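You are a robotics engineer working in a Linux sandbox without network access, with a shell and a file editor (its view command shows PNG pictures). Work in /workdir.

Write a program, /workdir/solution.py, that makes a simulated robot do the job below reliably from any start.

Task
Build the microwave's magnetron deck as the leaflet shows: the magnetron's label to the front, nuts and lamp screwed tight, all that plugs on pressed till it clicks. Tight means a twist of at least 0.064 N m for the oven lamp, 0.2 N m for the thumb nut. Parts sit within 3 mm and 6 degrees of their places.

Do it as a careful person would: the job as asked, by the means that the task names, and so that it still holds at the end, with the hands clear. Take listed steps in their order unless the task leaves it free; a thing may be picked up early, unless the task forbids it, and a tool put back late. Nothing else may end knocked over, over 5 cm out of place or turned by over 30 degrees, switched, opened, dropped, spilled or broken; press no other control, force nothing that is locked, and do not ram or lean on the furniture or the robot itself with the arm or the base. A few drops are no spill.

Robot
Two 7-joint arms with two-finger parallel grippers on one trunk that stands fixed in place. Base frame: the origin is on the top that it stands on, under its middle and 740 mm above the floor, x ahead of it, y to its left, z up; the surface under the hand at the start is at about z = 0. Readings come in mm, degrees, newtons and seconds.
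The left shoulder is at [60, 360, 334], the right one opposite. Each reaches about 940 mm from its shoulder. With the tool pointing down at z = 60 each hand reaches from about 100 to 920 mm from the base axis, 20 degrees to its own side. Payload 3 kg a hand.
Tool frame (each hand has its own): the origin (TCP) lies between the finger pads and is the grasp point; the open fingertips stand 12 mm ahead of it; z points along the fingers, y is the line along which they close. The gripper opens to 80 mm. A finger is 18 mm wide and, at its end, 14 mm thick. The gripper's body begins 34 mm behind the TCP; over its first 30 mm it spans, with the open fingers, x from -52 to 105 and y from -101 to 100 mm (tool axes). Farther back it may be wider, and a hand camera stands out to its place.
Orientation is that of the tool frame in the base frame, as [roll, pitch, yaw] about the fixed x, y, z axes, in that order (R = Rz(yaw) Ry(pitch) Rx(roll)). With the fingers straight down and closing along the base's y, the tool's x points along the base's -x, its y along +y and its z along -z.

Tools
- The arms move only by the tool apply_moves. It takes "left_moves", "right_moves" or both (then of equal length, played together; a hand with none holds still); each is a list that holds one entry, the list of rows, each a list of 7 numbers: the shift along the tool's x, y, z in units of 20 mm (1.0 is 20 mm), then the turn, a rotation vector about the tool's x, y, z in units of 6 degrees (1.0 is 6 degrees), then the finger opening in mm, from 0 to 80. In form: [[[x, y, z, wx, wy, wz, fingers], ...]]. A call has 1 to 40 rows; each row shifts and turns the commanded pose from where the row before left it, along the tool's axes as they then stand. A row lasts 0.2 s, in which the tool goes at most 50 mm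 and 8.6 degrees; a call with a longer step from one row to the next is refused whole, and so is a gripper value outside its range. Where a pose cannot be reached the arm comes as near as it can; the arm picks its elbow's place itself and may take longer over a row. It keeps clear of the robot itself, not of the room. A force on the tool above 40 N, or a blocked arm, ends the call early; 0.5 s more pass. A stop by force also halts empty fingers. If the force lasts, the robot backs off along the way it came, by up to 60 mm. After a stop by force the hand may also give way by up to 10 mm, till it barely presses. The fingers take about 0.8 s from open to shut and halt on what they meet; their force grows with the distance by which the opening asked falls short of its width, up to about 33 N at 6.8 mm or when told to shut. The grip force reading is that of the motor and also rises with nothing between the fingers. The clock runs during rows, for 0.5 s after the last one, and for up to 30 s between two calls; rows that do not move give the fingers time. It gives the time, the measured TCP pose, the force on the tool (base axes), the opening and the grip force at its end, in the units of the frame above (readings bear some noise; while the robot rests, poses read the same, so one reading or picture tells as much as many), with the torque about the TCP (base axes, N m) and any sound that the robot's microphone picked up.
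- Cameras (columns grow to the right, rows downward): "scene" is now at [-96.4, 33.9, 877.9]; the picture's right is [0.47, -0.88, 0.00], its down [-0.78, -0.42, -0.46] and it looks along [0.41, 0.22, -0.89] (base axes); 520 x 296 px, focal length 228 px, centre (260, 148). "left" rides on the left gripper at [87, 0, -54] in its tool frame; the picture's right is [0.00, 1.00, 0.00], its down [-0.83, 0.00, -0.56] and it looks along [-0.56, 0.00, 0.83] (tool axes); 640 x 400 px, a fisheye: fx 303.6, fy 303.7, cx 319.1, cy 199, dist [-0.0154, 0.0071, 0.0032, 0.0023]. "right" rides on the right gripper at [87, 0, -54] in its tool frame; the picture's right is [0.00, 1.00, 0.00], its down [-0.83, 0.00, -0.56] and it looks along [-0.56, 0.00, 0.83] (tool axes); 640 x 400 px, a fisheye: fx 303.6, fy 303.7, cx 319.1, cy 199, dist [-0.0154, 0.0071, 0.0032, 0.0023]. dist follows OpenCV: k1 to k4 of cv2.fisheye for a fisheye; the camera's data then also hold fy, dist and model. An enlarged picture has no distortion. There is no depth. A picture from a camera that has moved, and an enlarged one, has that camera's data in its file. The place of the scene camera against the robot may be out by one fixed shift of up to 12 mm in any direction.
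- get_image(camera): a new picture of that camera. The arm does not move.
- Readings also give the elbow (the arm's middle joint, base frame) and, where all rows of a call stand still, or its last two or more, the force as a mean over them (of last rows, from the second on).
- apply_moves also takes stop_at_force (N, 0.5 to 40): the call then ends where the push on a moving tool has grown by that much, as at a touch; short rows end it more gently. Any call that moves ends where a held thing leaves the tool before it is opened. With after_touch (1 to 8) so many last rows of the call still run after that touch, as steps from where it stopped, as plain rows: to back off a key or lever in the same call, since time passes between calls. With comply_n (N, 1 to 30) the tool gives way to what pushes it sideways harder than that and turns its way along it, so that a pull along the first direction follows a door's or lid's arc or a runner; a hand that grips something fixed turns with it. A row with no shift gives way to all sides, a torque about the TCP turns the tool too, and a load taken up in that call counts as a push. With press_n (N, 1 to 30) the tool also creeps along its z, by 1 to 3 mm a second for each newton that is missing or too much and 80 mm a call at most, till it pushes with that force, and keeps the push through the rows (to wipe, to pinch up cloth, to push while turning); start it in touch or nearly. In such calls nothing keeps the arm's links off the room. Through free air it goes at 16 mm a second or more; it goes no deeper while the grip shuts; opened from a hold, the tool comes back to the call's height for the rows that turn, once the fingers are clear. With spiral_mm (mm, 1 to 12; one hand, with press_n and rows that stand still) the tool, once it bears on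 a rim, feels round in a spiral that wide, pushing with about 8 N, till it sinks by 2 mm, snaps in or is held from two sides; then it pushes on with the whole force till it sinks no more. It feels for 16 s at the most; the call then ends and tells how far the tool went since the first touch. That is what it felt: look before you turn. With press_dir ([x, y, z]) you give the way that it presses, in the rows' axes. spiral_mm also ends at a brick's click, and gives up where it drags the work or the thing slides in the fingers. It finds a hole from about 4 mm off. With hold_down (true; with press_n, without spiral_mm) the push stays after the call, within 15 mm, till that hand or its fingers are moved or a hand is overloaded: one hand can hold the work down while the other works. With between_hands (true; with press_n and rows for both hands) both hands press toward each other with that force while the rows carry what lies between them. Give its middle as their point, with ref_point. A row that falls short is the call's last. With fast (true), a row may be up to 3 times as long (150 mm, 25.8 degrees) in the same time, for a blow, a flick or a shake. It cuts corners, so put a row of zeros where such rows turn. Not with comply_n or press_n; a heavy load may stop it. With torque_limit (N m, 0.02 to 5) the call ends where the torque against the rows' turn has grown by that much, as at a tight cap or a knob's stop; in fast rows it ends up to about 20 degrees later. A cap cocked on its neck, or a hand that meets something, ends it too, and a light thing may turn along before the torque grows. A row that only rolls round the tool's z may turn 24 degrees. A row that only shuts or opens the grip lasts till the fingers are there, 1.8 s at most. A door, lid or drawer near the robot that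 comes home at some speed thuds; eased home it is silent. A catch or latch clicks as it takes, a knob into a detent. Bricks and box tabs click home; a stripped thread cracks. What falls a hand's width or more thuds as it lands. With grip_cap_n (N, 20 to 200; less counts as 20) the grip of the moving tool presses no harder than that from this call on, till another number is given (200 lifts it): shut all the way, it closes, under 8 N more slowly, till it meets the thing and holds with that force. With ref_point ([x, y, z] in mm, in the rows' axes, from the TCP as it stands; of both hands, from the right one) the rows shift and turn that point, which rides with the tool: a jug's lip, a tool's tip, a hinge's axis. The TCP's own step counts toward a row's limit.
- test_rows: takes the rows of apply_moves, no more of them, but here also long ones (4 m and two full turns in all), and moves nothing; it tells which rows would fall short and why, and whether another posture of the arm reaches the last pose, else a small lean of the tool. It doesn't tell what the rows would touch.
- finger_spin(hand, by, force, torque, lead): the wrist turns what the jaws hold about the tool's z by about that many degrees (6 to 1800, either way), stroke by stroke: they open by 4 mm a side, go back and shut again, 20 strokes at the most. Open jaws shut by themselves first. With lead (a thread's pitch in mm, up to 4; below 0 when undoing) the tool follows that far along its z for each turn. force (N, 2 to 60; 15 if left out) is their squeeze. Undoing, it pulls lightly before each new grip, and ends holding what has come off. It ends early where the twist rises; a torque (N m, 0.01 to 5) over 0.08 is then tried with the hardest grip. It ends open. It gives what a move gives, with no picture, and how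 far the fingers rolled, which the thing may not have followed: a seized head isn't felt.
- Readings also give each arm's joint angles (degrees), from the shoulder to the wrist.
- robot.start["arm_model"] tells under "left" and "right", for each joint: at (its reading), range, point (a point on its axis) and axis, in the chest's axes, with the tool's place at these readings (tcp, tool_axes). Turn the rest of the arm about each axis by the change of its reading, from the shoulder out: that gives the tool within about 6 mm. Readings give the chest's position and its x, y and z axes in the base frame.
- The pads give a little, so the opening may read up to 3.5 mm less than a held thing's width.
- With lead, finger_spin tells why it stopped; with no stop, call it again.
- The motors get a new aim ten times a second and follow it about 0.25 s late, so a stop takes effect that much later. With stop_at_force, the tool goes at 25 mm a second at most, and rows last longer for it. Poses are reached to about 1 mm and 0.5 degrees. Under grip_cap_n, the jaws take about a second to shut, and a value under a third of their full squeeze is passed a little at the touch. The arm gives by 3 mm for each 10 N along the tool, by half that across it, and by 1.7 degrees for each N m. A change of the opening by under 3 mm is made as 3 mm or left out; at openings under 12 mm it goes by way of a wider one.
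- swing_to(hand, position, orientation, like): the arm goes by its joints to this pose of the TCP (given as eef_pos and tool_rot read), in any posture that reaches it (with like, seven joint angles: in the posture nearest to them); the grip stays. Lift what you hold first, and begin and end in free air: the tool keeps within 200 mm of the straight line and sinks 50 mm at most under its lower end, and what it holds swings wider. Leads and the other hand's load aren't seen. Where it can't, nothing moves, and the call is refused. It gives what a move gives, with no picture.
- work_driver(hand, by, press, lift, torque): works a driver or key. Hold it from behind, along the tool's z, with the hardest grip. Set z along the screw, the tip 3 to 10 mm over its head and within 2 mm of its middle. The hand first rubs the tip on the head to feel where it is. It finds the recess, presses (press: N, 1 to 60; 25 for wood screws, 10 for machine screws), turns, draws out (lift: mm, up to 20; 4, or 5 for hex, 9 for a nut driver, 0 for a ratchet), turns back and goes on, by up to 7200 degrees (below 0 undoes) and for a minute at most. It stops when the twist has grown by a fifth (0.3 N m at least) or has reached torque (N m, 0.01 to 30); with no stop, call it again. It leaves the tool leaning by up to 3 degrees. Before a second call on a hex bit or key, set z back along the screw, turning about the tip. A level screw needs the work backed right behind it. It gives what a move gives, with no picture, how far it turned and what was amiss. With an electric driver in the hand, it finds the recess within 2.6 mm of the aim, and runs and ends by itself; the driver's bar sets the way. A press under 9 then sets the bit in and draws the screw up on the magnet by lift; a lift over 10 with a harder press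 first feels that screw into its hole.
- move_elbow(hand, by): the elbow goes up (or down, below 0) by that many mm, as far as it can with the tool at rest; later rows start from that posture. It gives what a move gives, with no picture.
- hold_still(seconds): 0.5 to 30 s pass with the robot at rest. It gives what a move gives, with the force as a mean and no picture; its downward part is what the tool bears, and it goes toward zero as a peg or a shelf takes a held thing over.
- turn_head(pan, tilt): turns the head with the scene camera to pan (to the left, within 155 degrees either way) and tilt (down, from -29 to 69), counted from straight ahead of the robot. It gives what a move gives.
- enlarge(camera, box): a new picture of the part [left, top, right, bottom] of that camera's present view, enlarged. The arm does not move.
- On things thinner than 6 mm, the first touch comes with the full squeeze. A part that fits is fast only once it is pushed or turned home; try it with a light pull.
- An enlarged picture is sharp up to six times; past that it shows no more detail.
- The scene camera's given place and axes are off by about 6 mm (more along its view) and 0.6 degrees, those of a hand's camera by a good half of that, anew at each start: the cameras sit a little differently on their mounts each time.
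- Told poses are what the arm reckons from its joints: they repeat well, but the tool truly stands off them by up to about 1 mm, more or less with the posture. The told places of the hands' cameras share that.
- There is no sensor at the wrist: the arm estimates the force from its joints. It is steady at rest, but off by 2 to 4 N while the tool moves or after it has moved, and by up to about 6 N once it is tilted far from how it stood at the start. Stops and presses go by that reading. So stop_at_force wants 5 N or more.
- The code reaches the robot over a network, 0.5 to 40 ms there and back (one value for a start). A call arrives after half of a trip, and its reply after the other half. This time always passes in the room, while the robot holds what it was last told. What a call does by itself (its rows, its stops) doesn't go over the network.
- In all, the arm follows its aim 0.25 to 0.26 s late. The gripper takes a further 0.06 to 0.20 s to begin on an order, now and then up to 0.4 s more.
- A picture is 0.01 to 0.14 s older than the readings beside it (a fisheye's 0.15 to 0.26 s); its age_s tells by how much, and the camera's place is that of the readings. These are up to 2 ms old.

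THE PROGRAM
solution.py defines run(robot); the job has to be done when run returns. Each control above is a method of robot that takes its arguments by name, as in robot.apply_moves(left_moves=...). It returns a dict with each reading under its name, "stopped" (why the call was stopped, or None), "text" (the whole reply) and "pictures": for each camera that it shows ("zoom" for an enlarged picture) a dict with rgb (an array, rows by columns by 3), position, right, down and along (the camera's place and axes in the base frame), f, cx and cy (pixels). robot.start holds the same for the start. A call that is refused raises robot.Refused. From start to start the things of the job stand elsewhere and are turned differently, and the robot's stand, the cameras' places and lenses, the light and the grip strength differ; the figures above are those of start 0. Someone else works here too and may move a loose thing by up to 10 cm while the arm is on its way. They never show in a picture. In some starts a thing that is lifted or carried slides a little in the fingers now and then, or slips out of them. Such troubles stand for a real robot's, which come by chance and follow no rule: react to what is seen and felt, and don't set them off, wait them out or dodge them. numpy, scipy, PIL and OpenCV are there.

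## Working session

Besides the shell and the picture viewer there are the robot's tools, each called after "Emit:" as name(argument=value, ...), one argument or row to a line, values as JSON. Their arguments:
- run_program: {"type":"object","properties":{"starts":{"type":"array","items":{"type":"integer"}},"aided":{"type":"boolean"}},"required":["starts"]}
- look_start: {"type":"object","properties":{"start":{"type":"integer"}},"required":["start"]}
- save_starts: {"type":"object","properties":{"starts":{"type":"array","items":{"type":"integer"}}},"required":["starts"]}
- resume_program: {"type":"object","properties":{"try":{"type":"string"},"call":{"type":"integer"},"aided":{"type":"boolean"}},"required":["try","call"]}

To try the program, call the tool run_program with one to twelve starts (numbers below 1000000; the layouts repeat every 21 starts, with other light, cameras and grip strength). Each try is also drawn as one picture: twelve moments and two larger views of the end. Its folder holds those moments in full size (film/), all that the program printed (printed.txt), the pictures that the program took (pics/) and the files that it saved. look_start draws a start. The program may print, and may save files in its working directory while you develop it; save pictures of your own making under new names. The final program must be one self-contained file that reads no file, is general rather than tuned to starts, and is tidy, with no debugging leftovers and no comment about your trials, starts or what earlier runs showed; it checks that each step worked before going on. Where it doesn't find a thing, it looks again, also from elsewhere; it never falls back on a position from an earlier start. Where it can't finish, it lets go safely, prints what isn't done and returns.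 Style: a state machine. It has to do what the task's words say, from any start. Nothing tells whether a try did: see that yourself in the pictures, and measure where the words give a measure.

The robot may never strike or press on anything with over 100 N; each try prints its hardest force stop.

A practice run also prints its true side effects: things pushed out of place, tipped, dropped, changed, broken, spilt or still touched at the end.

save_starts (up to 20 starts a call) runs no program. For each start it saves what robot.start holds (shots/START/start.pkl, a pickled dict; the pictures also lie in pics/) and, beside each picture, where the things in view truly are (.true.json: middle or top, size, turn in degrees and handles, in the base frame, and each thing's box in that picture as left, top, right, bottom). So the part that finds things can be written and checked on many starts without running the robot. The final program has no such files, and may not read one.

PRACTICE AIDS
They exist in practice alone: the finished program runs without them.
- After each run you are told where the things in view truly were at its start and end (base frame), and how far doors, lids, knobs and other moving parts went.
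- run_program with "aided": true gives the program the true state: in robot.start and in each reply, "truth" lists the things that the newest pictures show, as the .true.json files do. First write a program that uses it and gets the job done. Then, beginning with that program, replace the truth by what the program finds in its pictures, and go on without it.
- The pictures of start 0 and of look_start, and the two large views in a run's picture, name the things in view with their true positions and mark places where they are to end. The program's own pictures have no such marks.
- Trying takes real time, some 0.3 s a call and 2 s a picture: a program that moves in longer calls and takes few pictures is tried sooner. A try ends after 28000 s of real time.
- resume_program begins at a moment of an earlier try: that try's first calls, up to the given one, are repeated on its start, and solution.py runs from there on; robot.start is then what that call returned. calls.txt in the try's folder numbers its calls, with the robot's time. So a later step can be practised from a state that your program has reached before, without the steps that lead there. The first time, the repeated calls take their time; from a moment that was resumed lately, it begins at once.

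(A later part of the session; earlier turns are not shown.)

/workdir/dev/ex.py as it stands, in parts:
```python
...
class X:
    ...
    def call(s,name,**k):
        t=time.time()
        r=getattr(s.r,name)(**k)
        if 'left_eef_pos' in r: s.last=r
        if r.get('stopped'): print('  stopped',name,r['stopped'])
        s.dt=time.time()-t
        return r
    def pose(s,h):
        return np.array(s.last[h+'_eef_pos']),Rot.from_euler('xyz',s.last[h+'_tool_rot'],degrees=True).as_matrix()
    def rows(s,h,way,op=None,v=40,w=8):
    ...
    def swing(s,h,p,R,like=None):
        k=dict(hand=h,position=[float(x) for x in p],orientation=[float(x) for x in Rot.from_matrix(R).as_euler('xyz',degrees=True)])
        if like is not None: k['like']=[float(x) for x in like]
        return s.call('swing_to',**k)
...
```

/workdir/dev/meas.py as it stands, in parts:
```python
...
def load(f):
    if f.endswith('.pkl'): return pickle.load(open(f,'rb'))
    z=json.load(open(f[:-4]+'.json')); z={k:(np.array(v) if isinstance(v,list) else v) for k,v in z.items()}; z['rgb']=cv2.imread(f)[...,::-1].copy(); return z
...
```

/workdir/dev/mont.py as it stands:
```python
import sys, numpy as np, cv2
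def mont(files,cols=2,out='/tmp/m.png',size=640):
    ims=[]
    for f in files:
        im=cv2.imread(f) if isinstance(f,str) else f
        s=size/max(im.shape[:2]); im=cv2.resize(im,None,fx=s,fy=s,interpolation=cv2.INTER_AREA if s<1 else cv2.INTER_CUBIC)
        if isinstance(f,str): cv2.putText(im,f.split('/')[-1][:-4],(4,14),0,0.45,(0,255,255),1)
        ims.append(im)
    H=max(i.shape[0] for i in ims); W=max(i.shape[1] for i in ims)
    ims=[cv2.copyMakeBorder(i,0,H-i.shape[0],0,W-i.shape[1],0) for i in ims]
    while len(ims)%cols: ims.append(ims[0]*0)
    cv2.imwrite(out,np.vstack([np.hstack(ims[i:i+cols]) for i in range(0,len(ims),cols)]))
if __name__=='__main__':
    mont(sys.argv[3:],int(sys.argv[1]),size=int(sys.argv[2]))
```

View /tmp/m.png

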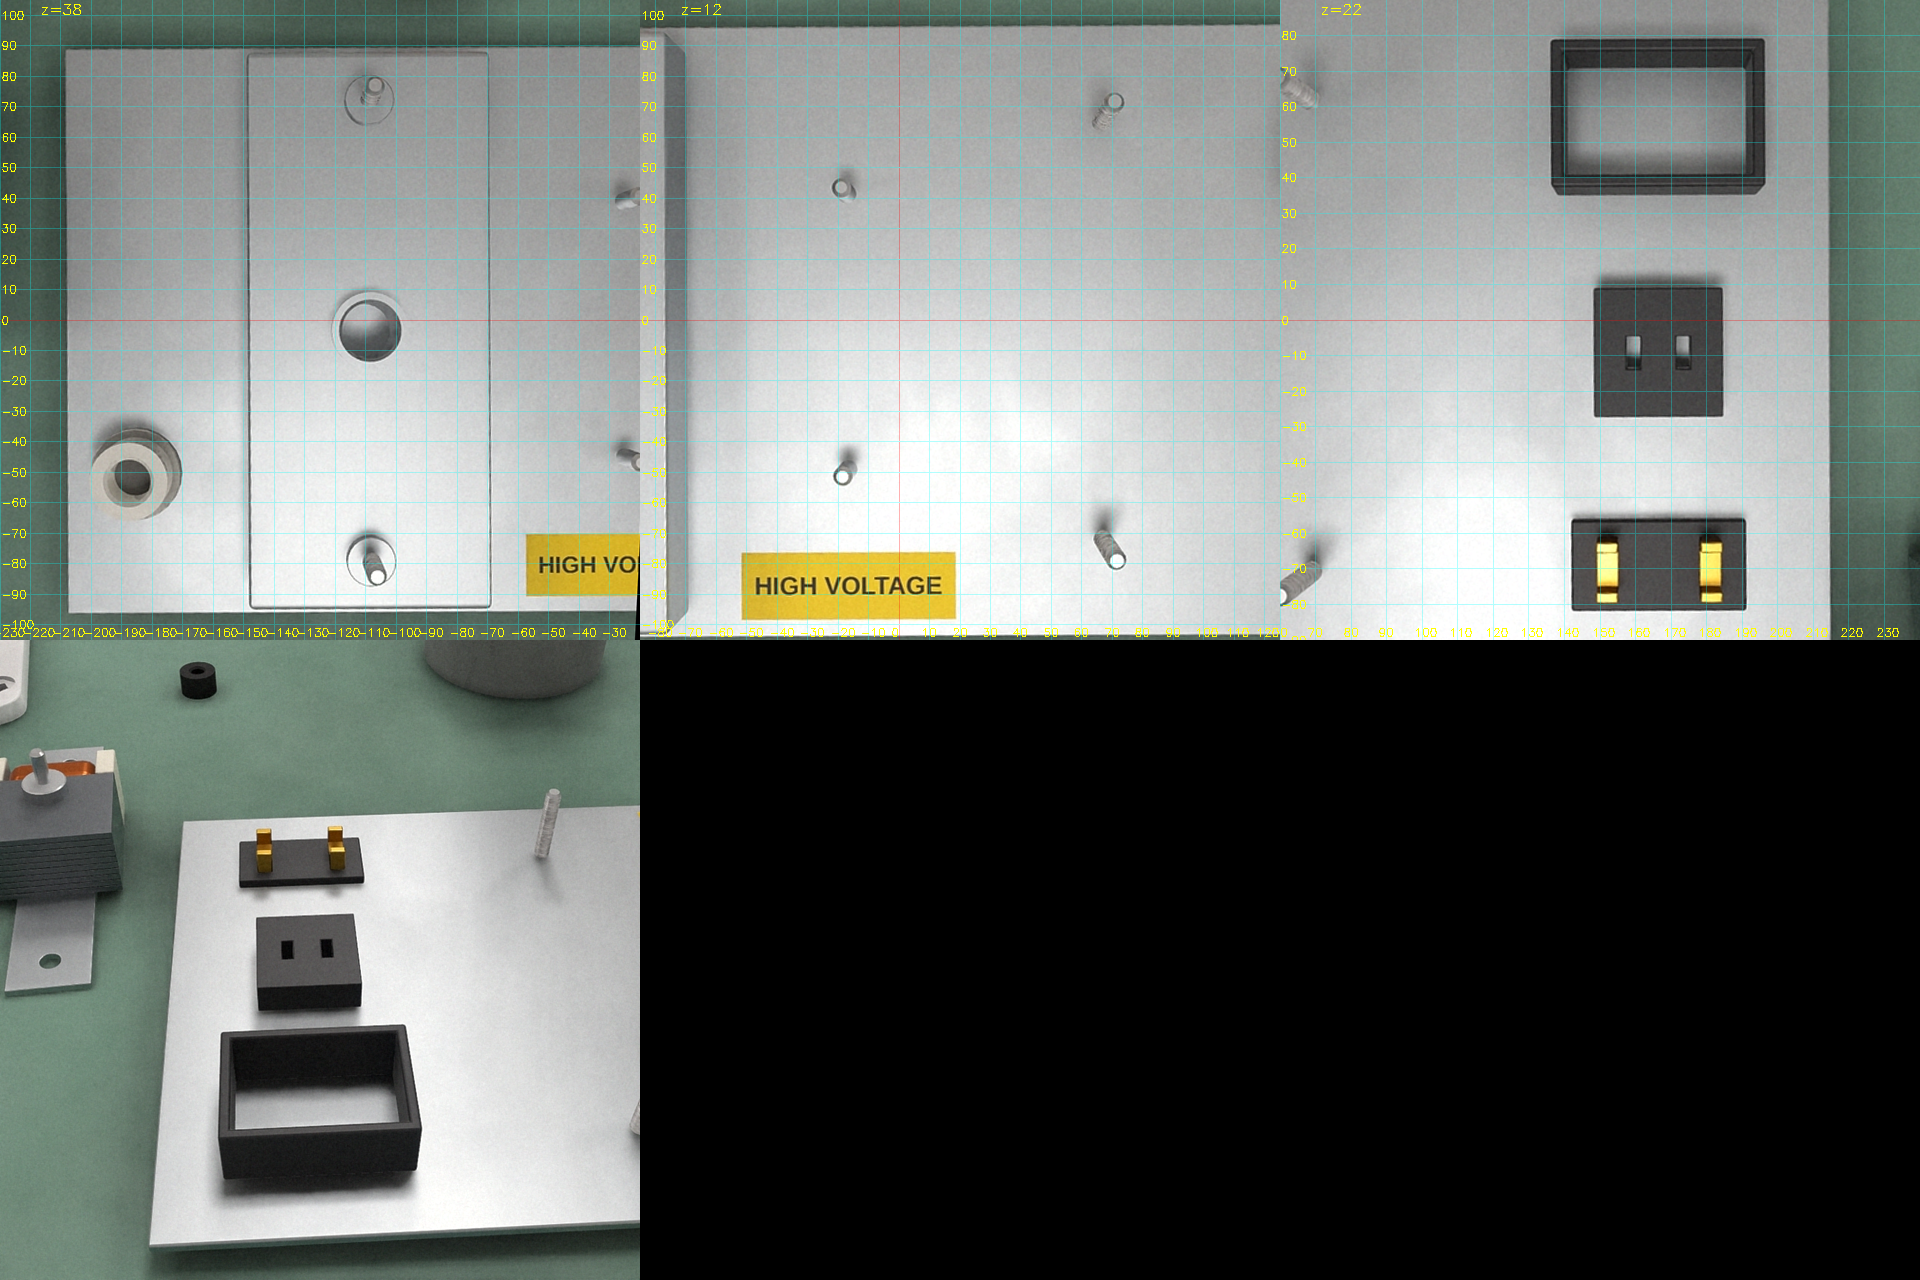

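```bash
mkdir -p /workdir/dev/src; cd /workdir/dev; cat > src/a_geom.py <<'EOF'
import itertools
from dataclasses import dataclass, field

import cv2
import numpy as np
from scipy.spatial import ConvexHull
from scipy.spatial.transform import Rotation

# ---------------------------------------------------------------------------
# Rigid motions (4 x 4 matrices; mm and degrees)
# ---------------------------------------------------------------------------

X, Y, Z = np.eye(3)


def unit(v):
    v = np.asarray(v, float)
    return v / np.maximum(np.linalg.norm(v, axis=-1, keepdims=True), 1e-12)


def frame(position=(0, 0, 0), axes=None):
    pose = np.eye(4)
    pose[:3, 3] = position
    if axes is not None:
        pose[:3, :3] = axes
    return pose


def shift(x=0.0, y=0.0, z=0.0):
    return frame((x, y, z))


def turn(axis, degrees=1.0):
    return frame(axes=cv2.Rodrigues(np.radians(np.asarray(axis, float) * degrees))[0])


def inv(pose):
    return frame(-pose[:3, 3] @ pose[:3, :3], pose[:3, :3].T)


def move(pose, points):
    return np.asarray(points, float) @ pose[:3, :3].T + pose[:3, 3]


def rotvec(pose):
    return Rotation.from_matrix(pose[:3, :3]).as_rotvec(degrees=True)


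def angle(a, b):
    return float(np.degrees(np.arccos(np.clip(np.dot(unit(a), unit(b)), -1, 1))))


def gap(a, b):
    """Distance and angle between two poses."""
    cosine = (np.sum(a[:3, :3] * b[:3, :3]) - 1) / 2
    return float(np.linalg.norm(a[:3, 3] - b[:3, 3])), float(np.degrees(np.arccos(np.clip(cosine, -1, 1))))


def nudge(pose, step, pivot=(0, 0, 0)):
    """The pose shifted by step[:3] and turned by step[3:6] about its own point `pivot`, along the outer axes."""
    centre = move(pose, pivot)
    return frame(centre + step[:3]) @ turn(step[3:6]) @ frame(-centre) @ pose


def blend(a, b, share):
    return frame(a[:3, 3] + (b[:3, 3] - a[:3, 3]) * share, a[:3, :3]) @ turn(rotvec(inv(a) @ b), share)


def align(a, b):
    """The smallest turn that takes direction a to direction b."""
    axis = np.cross(a, b)
    if np.linalg.norm(axis) < 1e-9:
        axis = np.cross(a, X if abs(unit(a)[0]) < 0.9 else Y)
    return turn(unit(axis), angle(a, b))


# ---------------------------------------------------------------------------
# Shapes: every thing is a set of convex solids
# ---------------------------------------------------------------------------

class Solid:
    """The hull of `points`, grown by `rounding`. `weight` says how far its edges count in a picture."""

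    def __init__(self, points, colour, rounding=0.0, weight=1.0, coarse=None):
        self.points = np.asarray(points, float)
        self.colour, self.rounding, self.weight = colour, rounding, weight
        self.corners = self.points if coarse is None else coarse
        planes = ConvexHull(self.corners).equations
        self.planes = planes[np.unique(planes.round(4), axis=0, return_index=True)[1]] - [0, 0, 0, rounding]
        self.centre = (self.points.min(0) + self.points.max(0)) / 2
        self.radius = np.linalg.norm(self.points - self.centre, axis=1).max() + 2 * rounding

    def distance(self, points):
        return (points @ self.planes[:, :3].T + self.planes[:, 3]).max(-1)

    def blocks(self, eye, points, slack):
        """Which sight lines from `eye` to `points` cut more than `slack` into this solid."""
        normals = self.planes[:, :3]
        start = normals @ eye + self.planes[:, 3] + slack
        rate = (points - eye) @ normals.T
        cut = -start / np.where(np.abs(rate) < 1e-9, 1e-9, rate)
        entry = np.where(rate <= -1e-9, cut, 0).max(1)
        return entry < np.minimum(np.where(rate > -1e-9, cut, 1).min(1), 1)


def span(size):
    return (-size / 2, size / 2) if np.isscalar(size) else size


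def box(x, y, z, colour=None, rounding=0.0, weight=1.0, at=(0, 0)):
    """Each side is a centred length or a (from, to) pair."""
    sides = [(span(s)[0] + rounding, span(s)[1] - rounding) for s in (x, y, z)]
    return Solid(np.array(list(itertools.product(*sides))) + [*at, 0], colour, rounding, weight)


def lathe(profile, colour=None, at=(0, 0), weight=1.0, stretch=(0, 0), scale=(1, 1), pose=np.eye(4)):
    """A convex profile of (radius, z) turned about z; `stretch` pulls the quarters apart into a rounded oblong."""
    def points(count):
        around = (np.arange(count) + 0.5) * 2 * np.pi / count
        ring = np.column_stack([np.cos(around), np.sin(around)])
        grow = 1 / np.cos(np.pi / count) ** 0.7
        return move(pose, np.vstack([np.column_stack([ring * r * grow * scale + np.sign(ring) * stretch + at,
                                                      np.full(count, z)]) for r, z in profile]))
    return Solid(points(40), colour, 0.0, weight, points(12))


def cylinder(radius, z, colour=None, **more):
    return lathe([(radius, span(z)[0]), (radius, span(z)[1])], colour, **more)


def hole(radius, z, facing=1, colour=None, **more):
    """The rim of a hole, or a round mark, in the face at height z."""
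    return cylinder(radius, (z - 0.8 * facing, z + 0.03 * facing), colour, **more)


def patch(x, y, z, facing=1, colour=None, **more):
    """The rim of an oblong opening, or a label, in the face at height z."""
    return box(x, y, (z - 0.8 * facing, z + 0.03 * facing), colour, **more)


class Shape:
    """Solids with sample points along their edges and over their faces."""

    def __init__(self, solids, spacing=1.5):
        self.solids = solids
        corners = np.vstack([s.corners + sign * s.rounding for s in solids for sign in (-1, 1)])
        self.low, self.high = corners.min(0), corners.max(0)
        self.centre = (self.low + self.high) / 2
        self.radius = np.linalg.norm(corners - self.centre, axis=1).max()
        self.corners = corners[ConvexHull(corners).vertices]
        self.centres = np.array([s.centre for s in solids])
        self.radii = np.array([s.radius for s in solids])
        self.spacing = spacing
        self._edges = self._faces = None

    def distance(self, points, within=np.inf):
        """Signed distance of the points from the shape (a lower bound), cut off at `within`."""
        result = np.full(len(points), float(within))
        for solid in self.solids:
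            near = ((points - solid.centre) ** 2).sum(1) < (solid.radius + within) ** 2
            if near.any():
                result[near] = np.minimum(result[near], solid.distance(points[near]))
        return result

    def hides(self, eye, points, slack=0.25, owner=None):
        """Which of the points can't be seen from `eye` for this shape."""
        hidden = np.zeros(len(points), bool)
        rays = unit(points - eye)
        offsets = self.centres - eye
        near = (offsets ** 2).sum(1) - np.maximum(rays @ offsets.T, 0) ** 2 < (self.radii - min(slack, 0)) ** 2
        for index in np.flatnonzero(near.any(0)):
            test = near[:, index] & ~hidden
            if owner is not None:
                test &= owner != index
            if test.any():
                hidden[test] = self.solids[index].blocks(eye, points[test], slack)
        return hidden

    @property
    def edges(self):
        if self._edges is None:
            rows = []
            for index, solid in enumerate(self.solids):
                if not solid.weight:
                    continue
                hull = ConvexHull(solid.points)
                normals = hull.equations[:, :3]
                for face, (corners, others) in enumerate(zip(hull.simplices, hull.neighbors)):
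                    for k, other in enumerate(others):
                        bend = normals[face] @ normals[other]
                        if other < face or bend > 0.99999:
                            continue
                        ends = np.delete(corners, k)
                        a, b = solid.points[ends]
                        length = np.linalg.norm(b - a)
                        count = max(1, round(length / self.spacing))
                        weight = solid.weight * min(1.0, length / self.spacing)
                        crease = (bend < 0.5) / (1 + 3 * solid.rounding)
                        for share in (np.arange(count) + 0.5) / count:
                            rows.append([*(a + (b - a) * share), *((b - a) / length), *normals[face], *normals[other],
                                         solid.rounding, weight, crease, index, *ends, share])
            self._edges = np.array(rows)
        return self._edges

    @property
    def faces(self):
        """Points on the outer surface: positions, normals, and the index of the solid of each."""
        if self._faces is None:
            random = np.random.default_rng(0)
            rows = []
            for index, solid in enumerate(self.solids):
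                hull = ConvexHull(solid.points)
                triangles = solid.points[hull.simplices]
                areas = np.linalg.norm(np.cross(*(triangles[:, 1:] - triangles[:, :1]).swapaxes(0, 1)), axis=1) / 2
                marks = np.arange(0.5, areas.sum() / (1.6 * self.spacing) ** 2) * (1.6 * self.spacing) ** 2
                picked = np.searchsorted(np.cumsum(areas), marks)
                normals = hull.equations[picked, :3]
                points = np.einsum('nk,nkj->nj', random.dirichlet([1, 1, 1], len(picked)), triangles[picked])
                rows.append(np.column_stack([points + normals * solid.rounding, normals, np.full(len(picked), index)]))
            rows = np.vstack(rows)
            probes = rows[:, :3] + rows[:, 3:6] * 0.01
            buried = np.any([(s.distance(probes) < 0) & (rows[:, 6] != i) for i, s in enumerate(self.solids)], axis=0)
            rows = random.permutation(rows[~buried])
            self._faces = rows[:, :3], rows[:, 3:6], rows[:, 6].astype(int)
        return self._faces

    def contour(self, eye):
        """Edge samples in sight from `eye`: points, tangents, weights, and their rows in `edges`."""
        edges = self.edges
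        sight = eye - edges[:, :3]
        first, second = (edges[:, 6:9] * sight).sum(1) > 0, (edges[:, 9:12] * sight).sum(1) > 0
        rows = np.flatnonzero((first != second) | (first & (edges[:, 14] > 0)))
        edges, sight, outline = edges[rows], sight[rows], (first != second)[rows]
        outward = unit(edges[:, 6:9] + edges[:, 9:12])
        side = np.cross(edges[:, 3:6], unit(sight))
        side_on = np.linalg.norm(side, axis=1)
        side = unit(side) * np.sign((side * outward).sum(1))[:, None]
        points = edges[:, :3] + np.where(outline[:, None], side, outward) * edges[:, 12:13]
        weights = edges[:, 13] * np.where(outline, 1.0, 0.7 * edges[:, 14]) * side_on
        keep = (side_on > 0.15) & ~self.hides(eye, points, owner=edges[:, 15])
        return points[keep], edges[keep, 3:6], weights[keep], rows[keep]
EOF
cat > src/c_fit.py <<'EOF'
# ---------------------------------------------------------------------------
# Pictures, and fitting shapes to their edges
# ---------------------------------------------------------------------------

class View:
    """An enlarged (pinhole) picture. `pose` is the camera's; `cover` lists (shape, pose) of what may block it."""

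    def __init__(self, picture, correction=np.eye(4)):
        axes = np.column_stack([picture['right'], picture['down'], picture['along']])
        self.told = frame(picture['position'], Rotation.from_matrix(axes).as_matrix())
        self.pose = self.told @ correction
        self.rgb = np.ascontiguousarray(picture['rgb'])
        self.f = float(picture['f'])
        self.middle = np.array([picture['cx'], picture['cy']], float) - 0.5
        self.size = np.array(self.rgb.shape[1::-1])
        self.cover = []
        self.cache = {}

    def pixels(self, points):
        """Points in the camera's frame to pixels."""
        return points[..., :2] / np.maximum(points[..., 2:], 1.0) * self.f + self.middle

    def project(self, points):
        return self.pixels(move(inv(self.pose), points))

    def inside(self, pixels, border=2):
        return ((pixels > border) & (pixels < self.size - 1 - border)).all(-1)

    def cast(self, pixels, height):
        """Where the rays of these pixels meet the level plane at `height`."""
        flat = (np.asarray(pixels, float) - self.middle) / self.f
        rays = np.concatenate([flat, np.ones(flat.shape[:-1] + (1,))], -1) @ self.pose[:3, :3].T
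        return self.pose[:3, 3] + rays * ((height - self.pose[2, 3]) / np.minimum(rays[..., 2], -1e-3))[..., None]

    def smooth(self, level):
        if ('smooth', level) not in self.cache:
            image = self.rgb.astype(np.float32)
            if level:
                image = cv2.resize(image, None, fx=0.5 ** level, fy=0.5 ** level, interpolation=cv2.INTER_AREA)
            self.cache['smooth', level] = cv2.GaussianBlur(image, (0, 0), 0.9 if level == 0 else 0.7)
        return self.cache['smooth', level]

    def clear(self, points, others=()):
        """Which points in the base frame lie in the picture with nothing in front of them."""
        seen = self.inside(self.project(points))
        for shape, pose in (*self.cover, *others):
            if seen.any():
                back = inv(pose)
                seen[seen] = ~shape.hides(move(back, self.pose[:3, 3]), move(back, points[seen]), slack=-0.3)
        return seen

    def edge_offsets(self, pixels, normals, reach):
        """Up to three colour edges along each normal: their offsets in pixels, and their strengths."""
        level = int(np.clip(np.ceil(np.log2(reach / 9)), 0, 3))
        zoom = 2 ** level
        steps = np.arange(-np.ceil(reach / zoom) - 2, np.ceil(reach / zoom) + 3)
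        line = (pixels[:, None] + 0.5) / zoom - 0.5 + steps[:, None] * normals[:, None]
        along = normals[:, None, ::-1] * [1.5, -1.5]
        profile = sum(cv2.remap(self.smooth(level), (line + k * along).astype(np.float32), None, cv2.INTER_LINEAR,
                                borderMode=cv2.BORDER_REPLICATE) for k in (-1, 0, 1)) / 3
        slope = np.linalg.norm(profile[:, 2:] - profile[:, :-2], axis=2) / 2
        before, here, after = slope[:, :-2], slope[:, 1:-1], slope[:, 2:]
        strength = np.where((here >= before) & (here > after) & (here > 2.0), here, 0)
        place = steps[2:-2] + (before - after) / np.minimum(2 * (before - 2 * here + after), -1e-6)
        best = np.argsort(-strength, axis=1)[:, :3]
        strength = np.take_along_axis(strength, best, 1)
        return np.where(strength > 0, np.take_along_axis(place, best, 1) * zoom, 0), strength


class Sighting:
    """One shape in one picture: its edge samples and the picture's edges near them."""

    def __init__(self, view, shape, others=()):
        self.view, self.shape, self.others = view, shape, others

    def sample(self, relative):
        points, tangents, weights, rows = self.shape.contour(inv(relative)[:3, 3])
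        self.whole = weights.sum()
        seen = self.view.clear(move(self.view.pose @ relative, points), self.others)
        self.points, self.tangents, self.weights, self.rows = points[seen], tangents[seen], weights[seen], rows[seen]

    def normals_at(self, relative):
        pixels = self.view.pixels(move(relative, self.points))
        ahead = self.view.pixels(move(relative, self.points + 0.1 * self.tangents))
        return pixels, unit(ahead - pixels)[:, ::-1] * [1, -1]

    def search(self, relative, reach):
        self.pixels, self.normals = self.normals_at(relative)
        self.offsets = self.strength = np.zeros((0, 3))
        self.reach = 1.0
        if len(self.points):
            self.reach = max(2.5, reach * self.view.f / np.median(move(relative, self.points)[:, 2]))
            self.offsets, self.strength = self.view.edge_offsets(self.pixels, self.normals, self.reach)

    def equations(self, relative):
        """Misses in pixels, their weights, and how they change with a twist of the shape in the camera's frame."""
        points = move(relative, self.points)
        misses = self.offsets - ((self.view.pixels(points) - self.pixels) * self.normals).sum(1)[:, None]
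        merit = np.sqrt(self.strength) / (1 + (misses / (0.35 * self.reach)) ** 2)
        rows, best = np.arange(len(points)), merit.argmax(1)
        misses, strength = misses[rows, best], self.strength[rows, best]
        self.agree = np.maximum(0, 1 - (misses / self.reach) ** 2) ** 2 / (1 + (misses / (0.3 * self.reach)) ** 2)
        self.agree *= strength / (strength + 4)
        self.misses = misses
        pull = np.column_stack([self.normals, -(self.normals * points[:, :2]).sum(1) / points[:, 2]])
        pull *= self.view.f / points[:, 2:]
        return misses, self.agree * self.weights, np.hstack([pull, np.radians(np.cross(points, pull))])


def twist(pose):
    turned = pose[:3, :3]
    return np.r_[pose[:3, 3], np.degrees(turned - turned.T)[[2, 0, 1], [1, 2, 0]] / 2]


def adjust(sightings, relatives, spread, reaches):
    """Finds the unknowns (zero, give or take `spread`) for which relatives(unknowns) lays the shapes on the edges."""
    spread = np.asarray(spread, float)
    unknowns = np.zeros(len(spread))
    for reach in reaches:
        now = relatives(unknowns)
        nudged = [relatives(unknowns + step) for step in np.eye(len(spread)) * 1e-3]
        chains = [np.column_stack([twist(other[i] @ inv(pose)) for other in nudged]) / 1e-3 for i, pose in enumerate(now)]
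        for sighting, relative in zip(sightings, now):
            sighting.sample(relative)
            sighting.search(relative, reach)
        for _ in range(4):
            matrix, vector = np.diag(spread ** -2), -unknowns / spread ** 2
            for sighting, relative, chain in zip(sightings, relatives(unknowns), chains):
                misses, weights, change = sighting.equations(relative)
                change = change @ chain
                weights = weights / (0.6 * sighting.reach) ** 2
                matrix += change.T @ (change * weights[:, None])
                vector += change.T @ (misses * weights)
            unknowns = unknowns + np.linalg.solve(matrix, vector)
    return unknowns, np.linalg.inv(matrix)
EOF
cat > src/b_shapes.py <<'EOF'
EOF
cat > models.py <<'EOF'
"""parametric models for offline fitting"""
import numpy as np
exec(open('/workdir/dev/src/a_geom.py').read()); exec(open('/workdir/dev/src/c_fit.py').read())
class P(dict):
    __getattr__=dict.__getitem__
M={}
def model(spacing,**init):
    def deco(f): M[f.__name__]=(f,P(init),spacing); return f
    return deco
@model(3,z0=8,z=11,wx=-112,ww=80,wl=180,wz=35,cr=12.5,ci=10,cz=39,sy=76,wr=8,wsz=39,sz=59,lx=-186,ly=-48,lr0=15,lz0=15,lr=12.5,lz=33,li=7.5,px=-18,py=45,pr=3,pz=27,mx=66,my=70,mz=48,
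   bx=-18,by=-84,bw=70,bh=22,hx=163,hy=60,hw=58,hh=40,hz=33,hi=53,hj=35,ry=-5,rw=36,rz=23,sx=7,sw=4,sh=9,fy=-66,fw=50,fh=26,fz=14,cx=14.5,cw=5.5,co=8,cin=5,ctz=27,rx=163,fx=163,sr=3)
def deck(p):
    s=[box(430,200,(p.z0,p.z),'metal',.3),box(p.ww,p.wl,(p.z,p.wz),'metal',.8,at=(p.wx,0)),cylinder(p.cr,(p.wz,p.cz),'metal',at=(p.wx,0)),hole(p.ci,p.cz,at=(p.wx,0)),
       cylinder(p.lr0,(p.z,p.lz0),'white',at=(p.lx,p.ly)),cylinder(p.lr,(p.lz0,p.lz),'white',at=(p.lx,p.ly)),hole(p.li,p.lz,at=(p.lx,p.ly)),
       patch(p.bw,p.bh,p.z,1,'yellow',at=(p.bx,p.by)),box(p.hw,p.hh,(p.z,p.hz),'black',.3,at=(p.hx,p.hy)),patch(p.hi,p.hj,p.hz,at=(p.hx,p.hy)),
       box(p.rw,p.rw,(p.z,p.rz),'black',.3,at=(p.rx,p.ry)),box(p.fw,p.fh,(p.z,p.fz),'black',.3,at=(p.fx,p.fy))]
    for k in(-1,1):
        s+=[cylinder(p.wr,(p.wz,p.wsz),'metal',at=(p.wx,k*p.sy)),cylinder(p.sr,(p.wsz,p.sz),'metal',at=(p.wx,k*p.sy)),cylinder(p.pr,(p.z,p.pz),'metal',at=(p.px,k*p.py)),
            cylinder(p.sr,(p.z,p.mz),'metal',at=(p.mx,k*p.my)),patch(p.sw,p.sh,p.rz,at=(p.rx+k*p.sx,p.ry))]
        s+=[box(p.cw,sorted((j*p.cin,j*p.co)),(p.fz,p.ctz),'brass',at=(p.fx+k*p.cx,p.fy)) for j in(-1,1)]
    return s
EOF
cat > pfit.py <<'EOF'
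"""offline: fit model parameters, object poses, hand-eye corrections"""
from models import *
import pickle,glob,os
from mont import mont
def loadv(f,corr=None):
    z=pickle.load(open(f,'rb')); v=View(z); v.hand=z['hand']; v.name=f; v.state=z['state']; v.truth=z.get('truth')
    v.tool=frame(v.state[v.hand+'_eef_pos'],Rotation.from_euler('xyz',v.state[v.hand+'_tool_rot'],degrees=True).as_matrix())
    v.start=int(f.split('start')[1].split('/')[0])
    if corr is not None: v.pose=v.told@corr[v.start,v.hand]
    return v
def draw(s,rel,crop=True):
    im=s.view.rgb[...,::-1].copy(); s.sample(rel); px=s.view.pixels(move(rel,s.points))
    if not len(px): return im
    lo=px.min(0)-15; hi=px.max(0)+15; c=(lo+hi)/2; r=min(320,(hi-lo).max()/2); k=320/r
    A=np.array([[k,0,320-k*c[0]],[0,k,320-k*c[1]]]); im=cv2.warpAffine(im,A,(640,640),flags=cv2.INTER_CUBIC); px=px*k+A[:,2]
    for q in px: cv2.circle(im,tuple((q*16).astype(int)),14,(255,0,255),-1,cv2.LINE_AA,4)
    return im[::-1,::-1].copy()
def pfit(name,groups,reaches,fix=(),calib=None,sig=2.,vs=(.4,.06),p=None,psig=(5,5,5,5,5,5),show=True):
    """groups: list of [pose, views]; calib: dict to be estimated"""
    f,p0,sp=M[name]; p=P(p or p0); keys=[k for k in p if k not in fix]
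    views=[(gi,v) for gi,g in enumerate(groups) for v in g[1]]
    ck=sorted({(v.start,v.hand) for g,v in views}) if calib is not None else []
    nk,ng,nv=len(keys),len(groups),len(views); N=nk+6*(ng+nv+len(ck))
    x=np.zeros(N); base=np.array([p[k] for k in keys],float)
    spread=np.r_[[sig]*nk,list(psig)*ng,([vs[0]]*3+[vs[1]]*3)*nv,[3,3,3,.4,.4,.4]*len(ck)]
    def rel(x,i):
        gi,v=views[i]; o=nk+6*gi; w=nk+6*(ng+i); C=v.pose
        if ck: c=nk+6*(ng+nv+ck.index((v.start,v.hand))); C=v.pose@nudge(np.eye(4),x[c:c+6])
        return inv(C@nudge(np.eye(4),x[w:w+6]))@nudge(groups[gi][0],x[o:o+6])
    for ri,reach in enumerate(reaches):
        free=reach>0; reach=abs(reach)
        q=P(p); q.update(zip(keys,base+x[:nk])); sh=Shape(f(q),sp); E=sh.edges; si=E[:,15].astype(int); off=np.cumsum([0]+[len(s.points) for s in sh.solids])[si]
        def pts(sol):
            V=np.vstack([s.points for s in sol]); return V[off+E[:,16].astype(int)]*(1-E[:,18:19])+V[off+E[:,17].astype(int)]*E[:,18:19]
        P0=pts(sh.solids); dP=np.zeros((len(E),3,nk))
        if free:
          for j,k in enumerate(keys):
            q2=P(q); q2[k]+=.01; dP[...,j]=(pts(f(q2))-P0)/.01
        S=[Sighting(v,sh) for g,v in views]; ch=[]
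        for i,s in enumerate(S):
            r=rel(x,i); s.sample(r); s.search(r,reach); s.p0=s.points.copy(); c=np.zeros((6,N)); gi,v=views[i]
            idx=list(range(nk+6*gi,nk+6*gi+6))+list(range(nk+6*(ng+i),nk+6*(ng+i)+6))
            if ck: o=nk+6*(ng+nv+ck.index((v.start,v.hand))); idx+=list(range(o,o+6))
            for j in idx: y=x.copy(); y[j]+=1e-3; c[:,j]=twist(rel(y,i)@inv(r))/1e-3
            ch.append(c)
        x0=x.copy()
        for it in range(5):
            A=np.diag(spread**-2.); b=-x/spread**2
            for i,s in enumerate(S):
                s.points=s.p0+dP[s.rows]@(x-x0)[:nk]; r=rel(x,i); m,w,J=s.equations(r); Jf=J@ch[i]; Jf[:,:nk]=np.einsum('nj,njk->nk',J[:,:3]@r[:3,:3],dP[s.rows])
                w=w/(.6*s.reach)**2; A+=Jf.T@(Jf*w[:,None]); b+=Jf.T@(m*w)
            if not free: b[:nk]=0
            x=x+np.linalg.solve(A,b)
    sd=np.sqrt(np.diag(np.linalg.inv(A))); q=P(p); q.update(zip(keys,base+x[:nk]))
    if show: print(name,' '.join('%s=%.2f%s'%(k,q[k],'?' if sd[j]>.25 else '') for j,k in enumerate(keys)))
    for gi,g in enumerate(groups):
        T=nudge(g[0],x[nk+6*gi:nk+6*gi+6]); g.append(T)
        if show: print('  pose',T[:3,3].round(2),Rotation.from_matrix(T[:3,:3]).as_euler('xyz',degrees=True).round(2),'n',len(g[1]))
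    d=x[nk+6*ng:nk+6*(ng+nv)].reshape(-1,6)
    if show: print('  view rms',np.sqrt((d**2).mean(0)).round(2),'agree',np.round([(s.agree*s.weights).sum()/max(1e-9,s.weights.sum()) for s in S],2))
    for j,k in enumerate(ck):
        o=nk+6*(ng+nv+j); calib[k]=calib.get(k,np.eye(4))@nudge(np.eye(4),x[o:o+6]); print('  calib',k,twist(calib[k]).round(2),sd[o:o+6].round(2))
    sh=Shape(f(q),sp); ims=[draw(Sighting(v,sh),rel(x,i)) for i,(g,v) in enumerate(views)]
    for g in groups: g[0]=g.pop()
    return q,ims
EOF
cat > fit_deck.py <<'EOF'
from pfit import *
G=[[shift(261,49,0)@turn(Z,-87),[loadv(f) for f in sorted(glob.glob('../runs/008_start2/deck*.pkl'))]],[shift(292,135,0)@turn(Z,-91),[loadv(f) for f in sorted(glob.glob('../runs/008_start4/deck*.pkl'))]]]
cal={}
q,ims=pfit('deck',G,[-8,-6,4,3,2,2,1.5,1,1,.7,.7],calib=cal,psig=(3,3,.01,.01,.01,1),sig=3)
pickle.dump((q,cal,[g[0] for g in G]),open('deck.pkl','wb'))
mont([ims[i] for i in(0,1,2,7,10,11)],3)
EOF
time python3 fit_deck.py
```

```text
deck z0=11.82? z=11.91? wx=-110.14 ww=78.49 wl=181.58 wz=36.22? cr=9.21 ci=9.17 cz=38.21? sy=75.21 wr=8.19 wsz=40.74? sz=58.49? lx=-186.37 ly=-48.66 lr0=14.45 lz0=14.67? lr=11.13 lz=31.92? li=8.87 px=-18.35 py=45.16 pr=2.95 pz=26.99? mx=64.87 my=68.27 mz=44.13? bx=-18.44 by=-83.55 bw=69.94 bh=21.83 hx=165.25 hy=60.23 hw=57.87 hh=39.78 hz=33.77? hi=51.60 hj=34.12 ry=-5.02 rw=36.00 rz=23.89? sx=7.01 sw=4.05 sh=9.16 fy=-66.34 fw=49.86 fh=25.76 fz=15.82? cx=14.55 cw=5.76 co=8.28 cin=5.60 ctz=25.21? rx=165.25 fx=165.27 sr=2.98
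  pose [260.01  48.86   0.  ] [ 0.000e+00 -1.000e-02 -8.706e+01] n 23
  pose [291.76 134.79  -0.  ] [ 1.000e-02  1.000e-02 -9.089e+01] n 24
  view rms [0.28 0.18 0.27 0.03 0.03 0.02] agree [0.45 0.49 0.57 0.64 0.49 0.56 0.73 0.76 0.74 0.69 0.75 0.67 0.7  0.73
 0.69 0.56 0.62 0.69 0.75 0.75 0.63 0.7  0.67 0.45 0.47 0.54 0.61 0.54
 0.53 0.51 0.71 0.75 0.63 0.65 0.74 0.71 0.67 0.63 0.46 0.55 0.63 0.55
 0.68 0.77 0.73 0.7  0.67]
  calib (2, 'left') [0.69 2.83 0.36 0.03 0.05 0.3 ] [0.19 0.22 0.27 0.03 0.03 0.04]
  calib (2, 'right') [-2.56  3.61  1.53 -0.15 -0.22 -0.05] [0.25 0.28 0.29 0.04 0.04 0.04]
  calib (4, 'left') [-0.99  0.21 -5.46 -0.19  0.64 -0.14] [0.2  0.21 0.27 0.03 0.03 0.04]
  calib (4, 'right') [ 1.2  -0.8  -3.56 -0.12 -0.35  0.34] [0.24 0.25 0.28 0.03 0.04 0.04]
real	0m17.177s
user	0m27.148s
sys	0m0.552s
```

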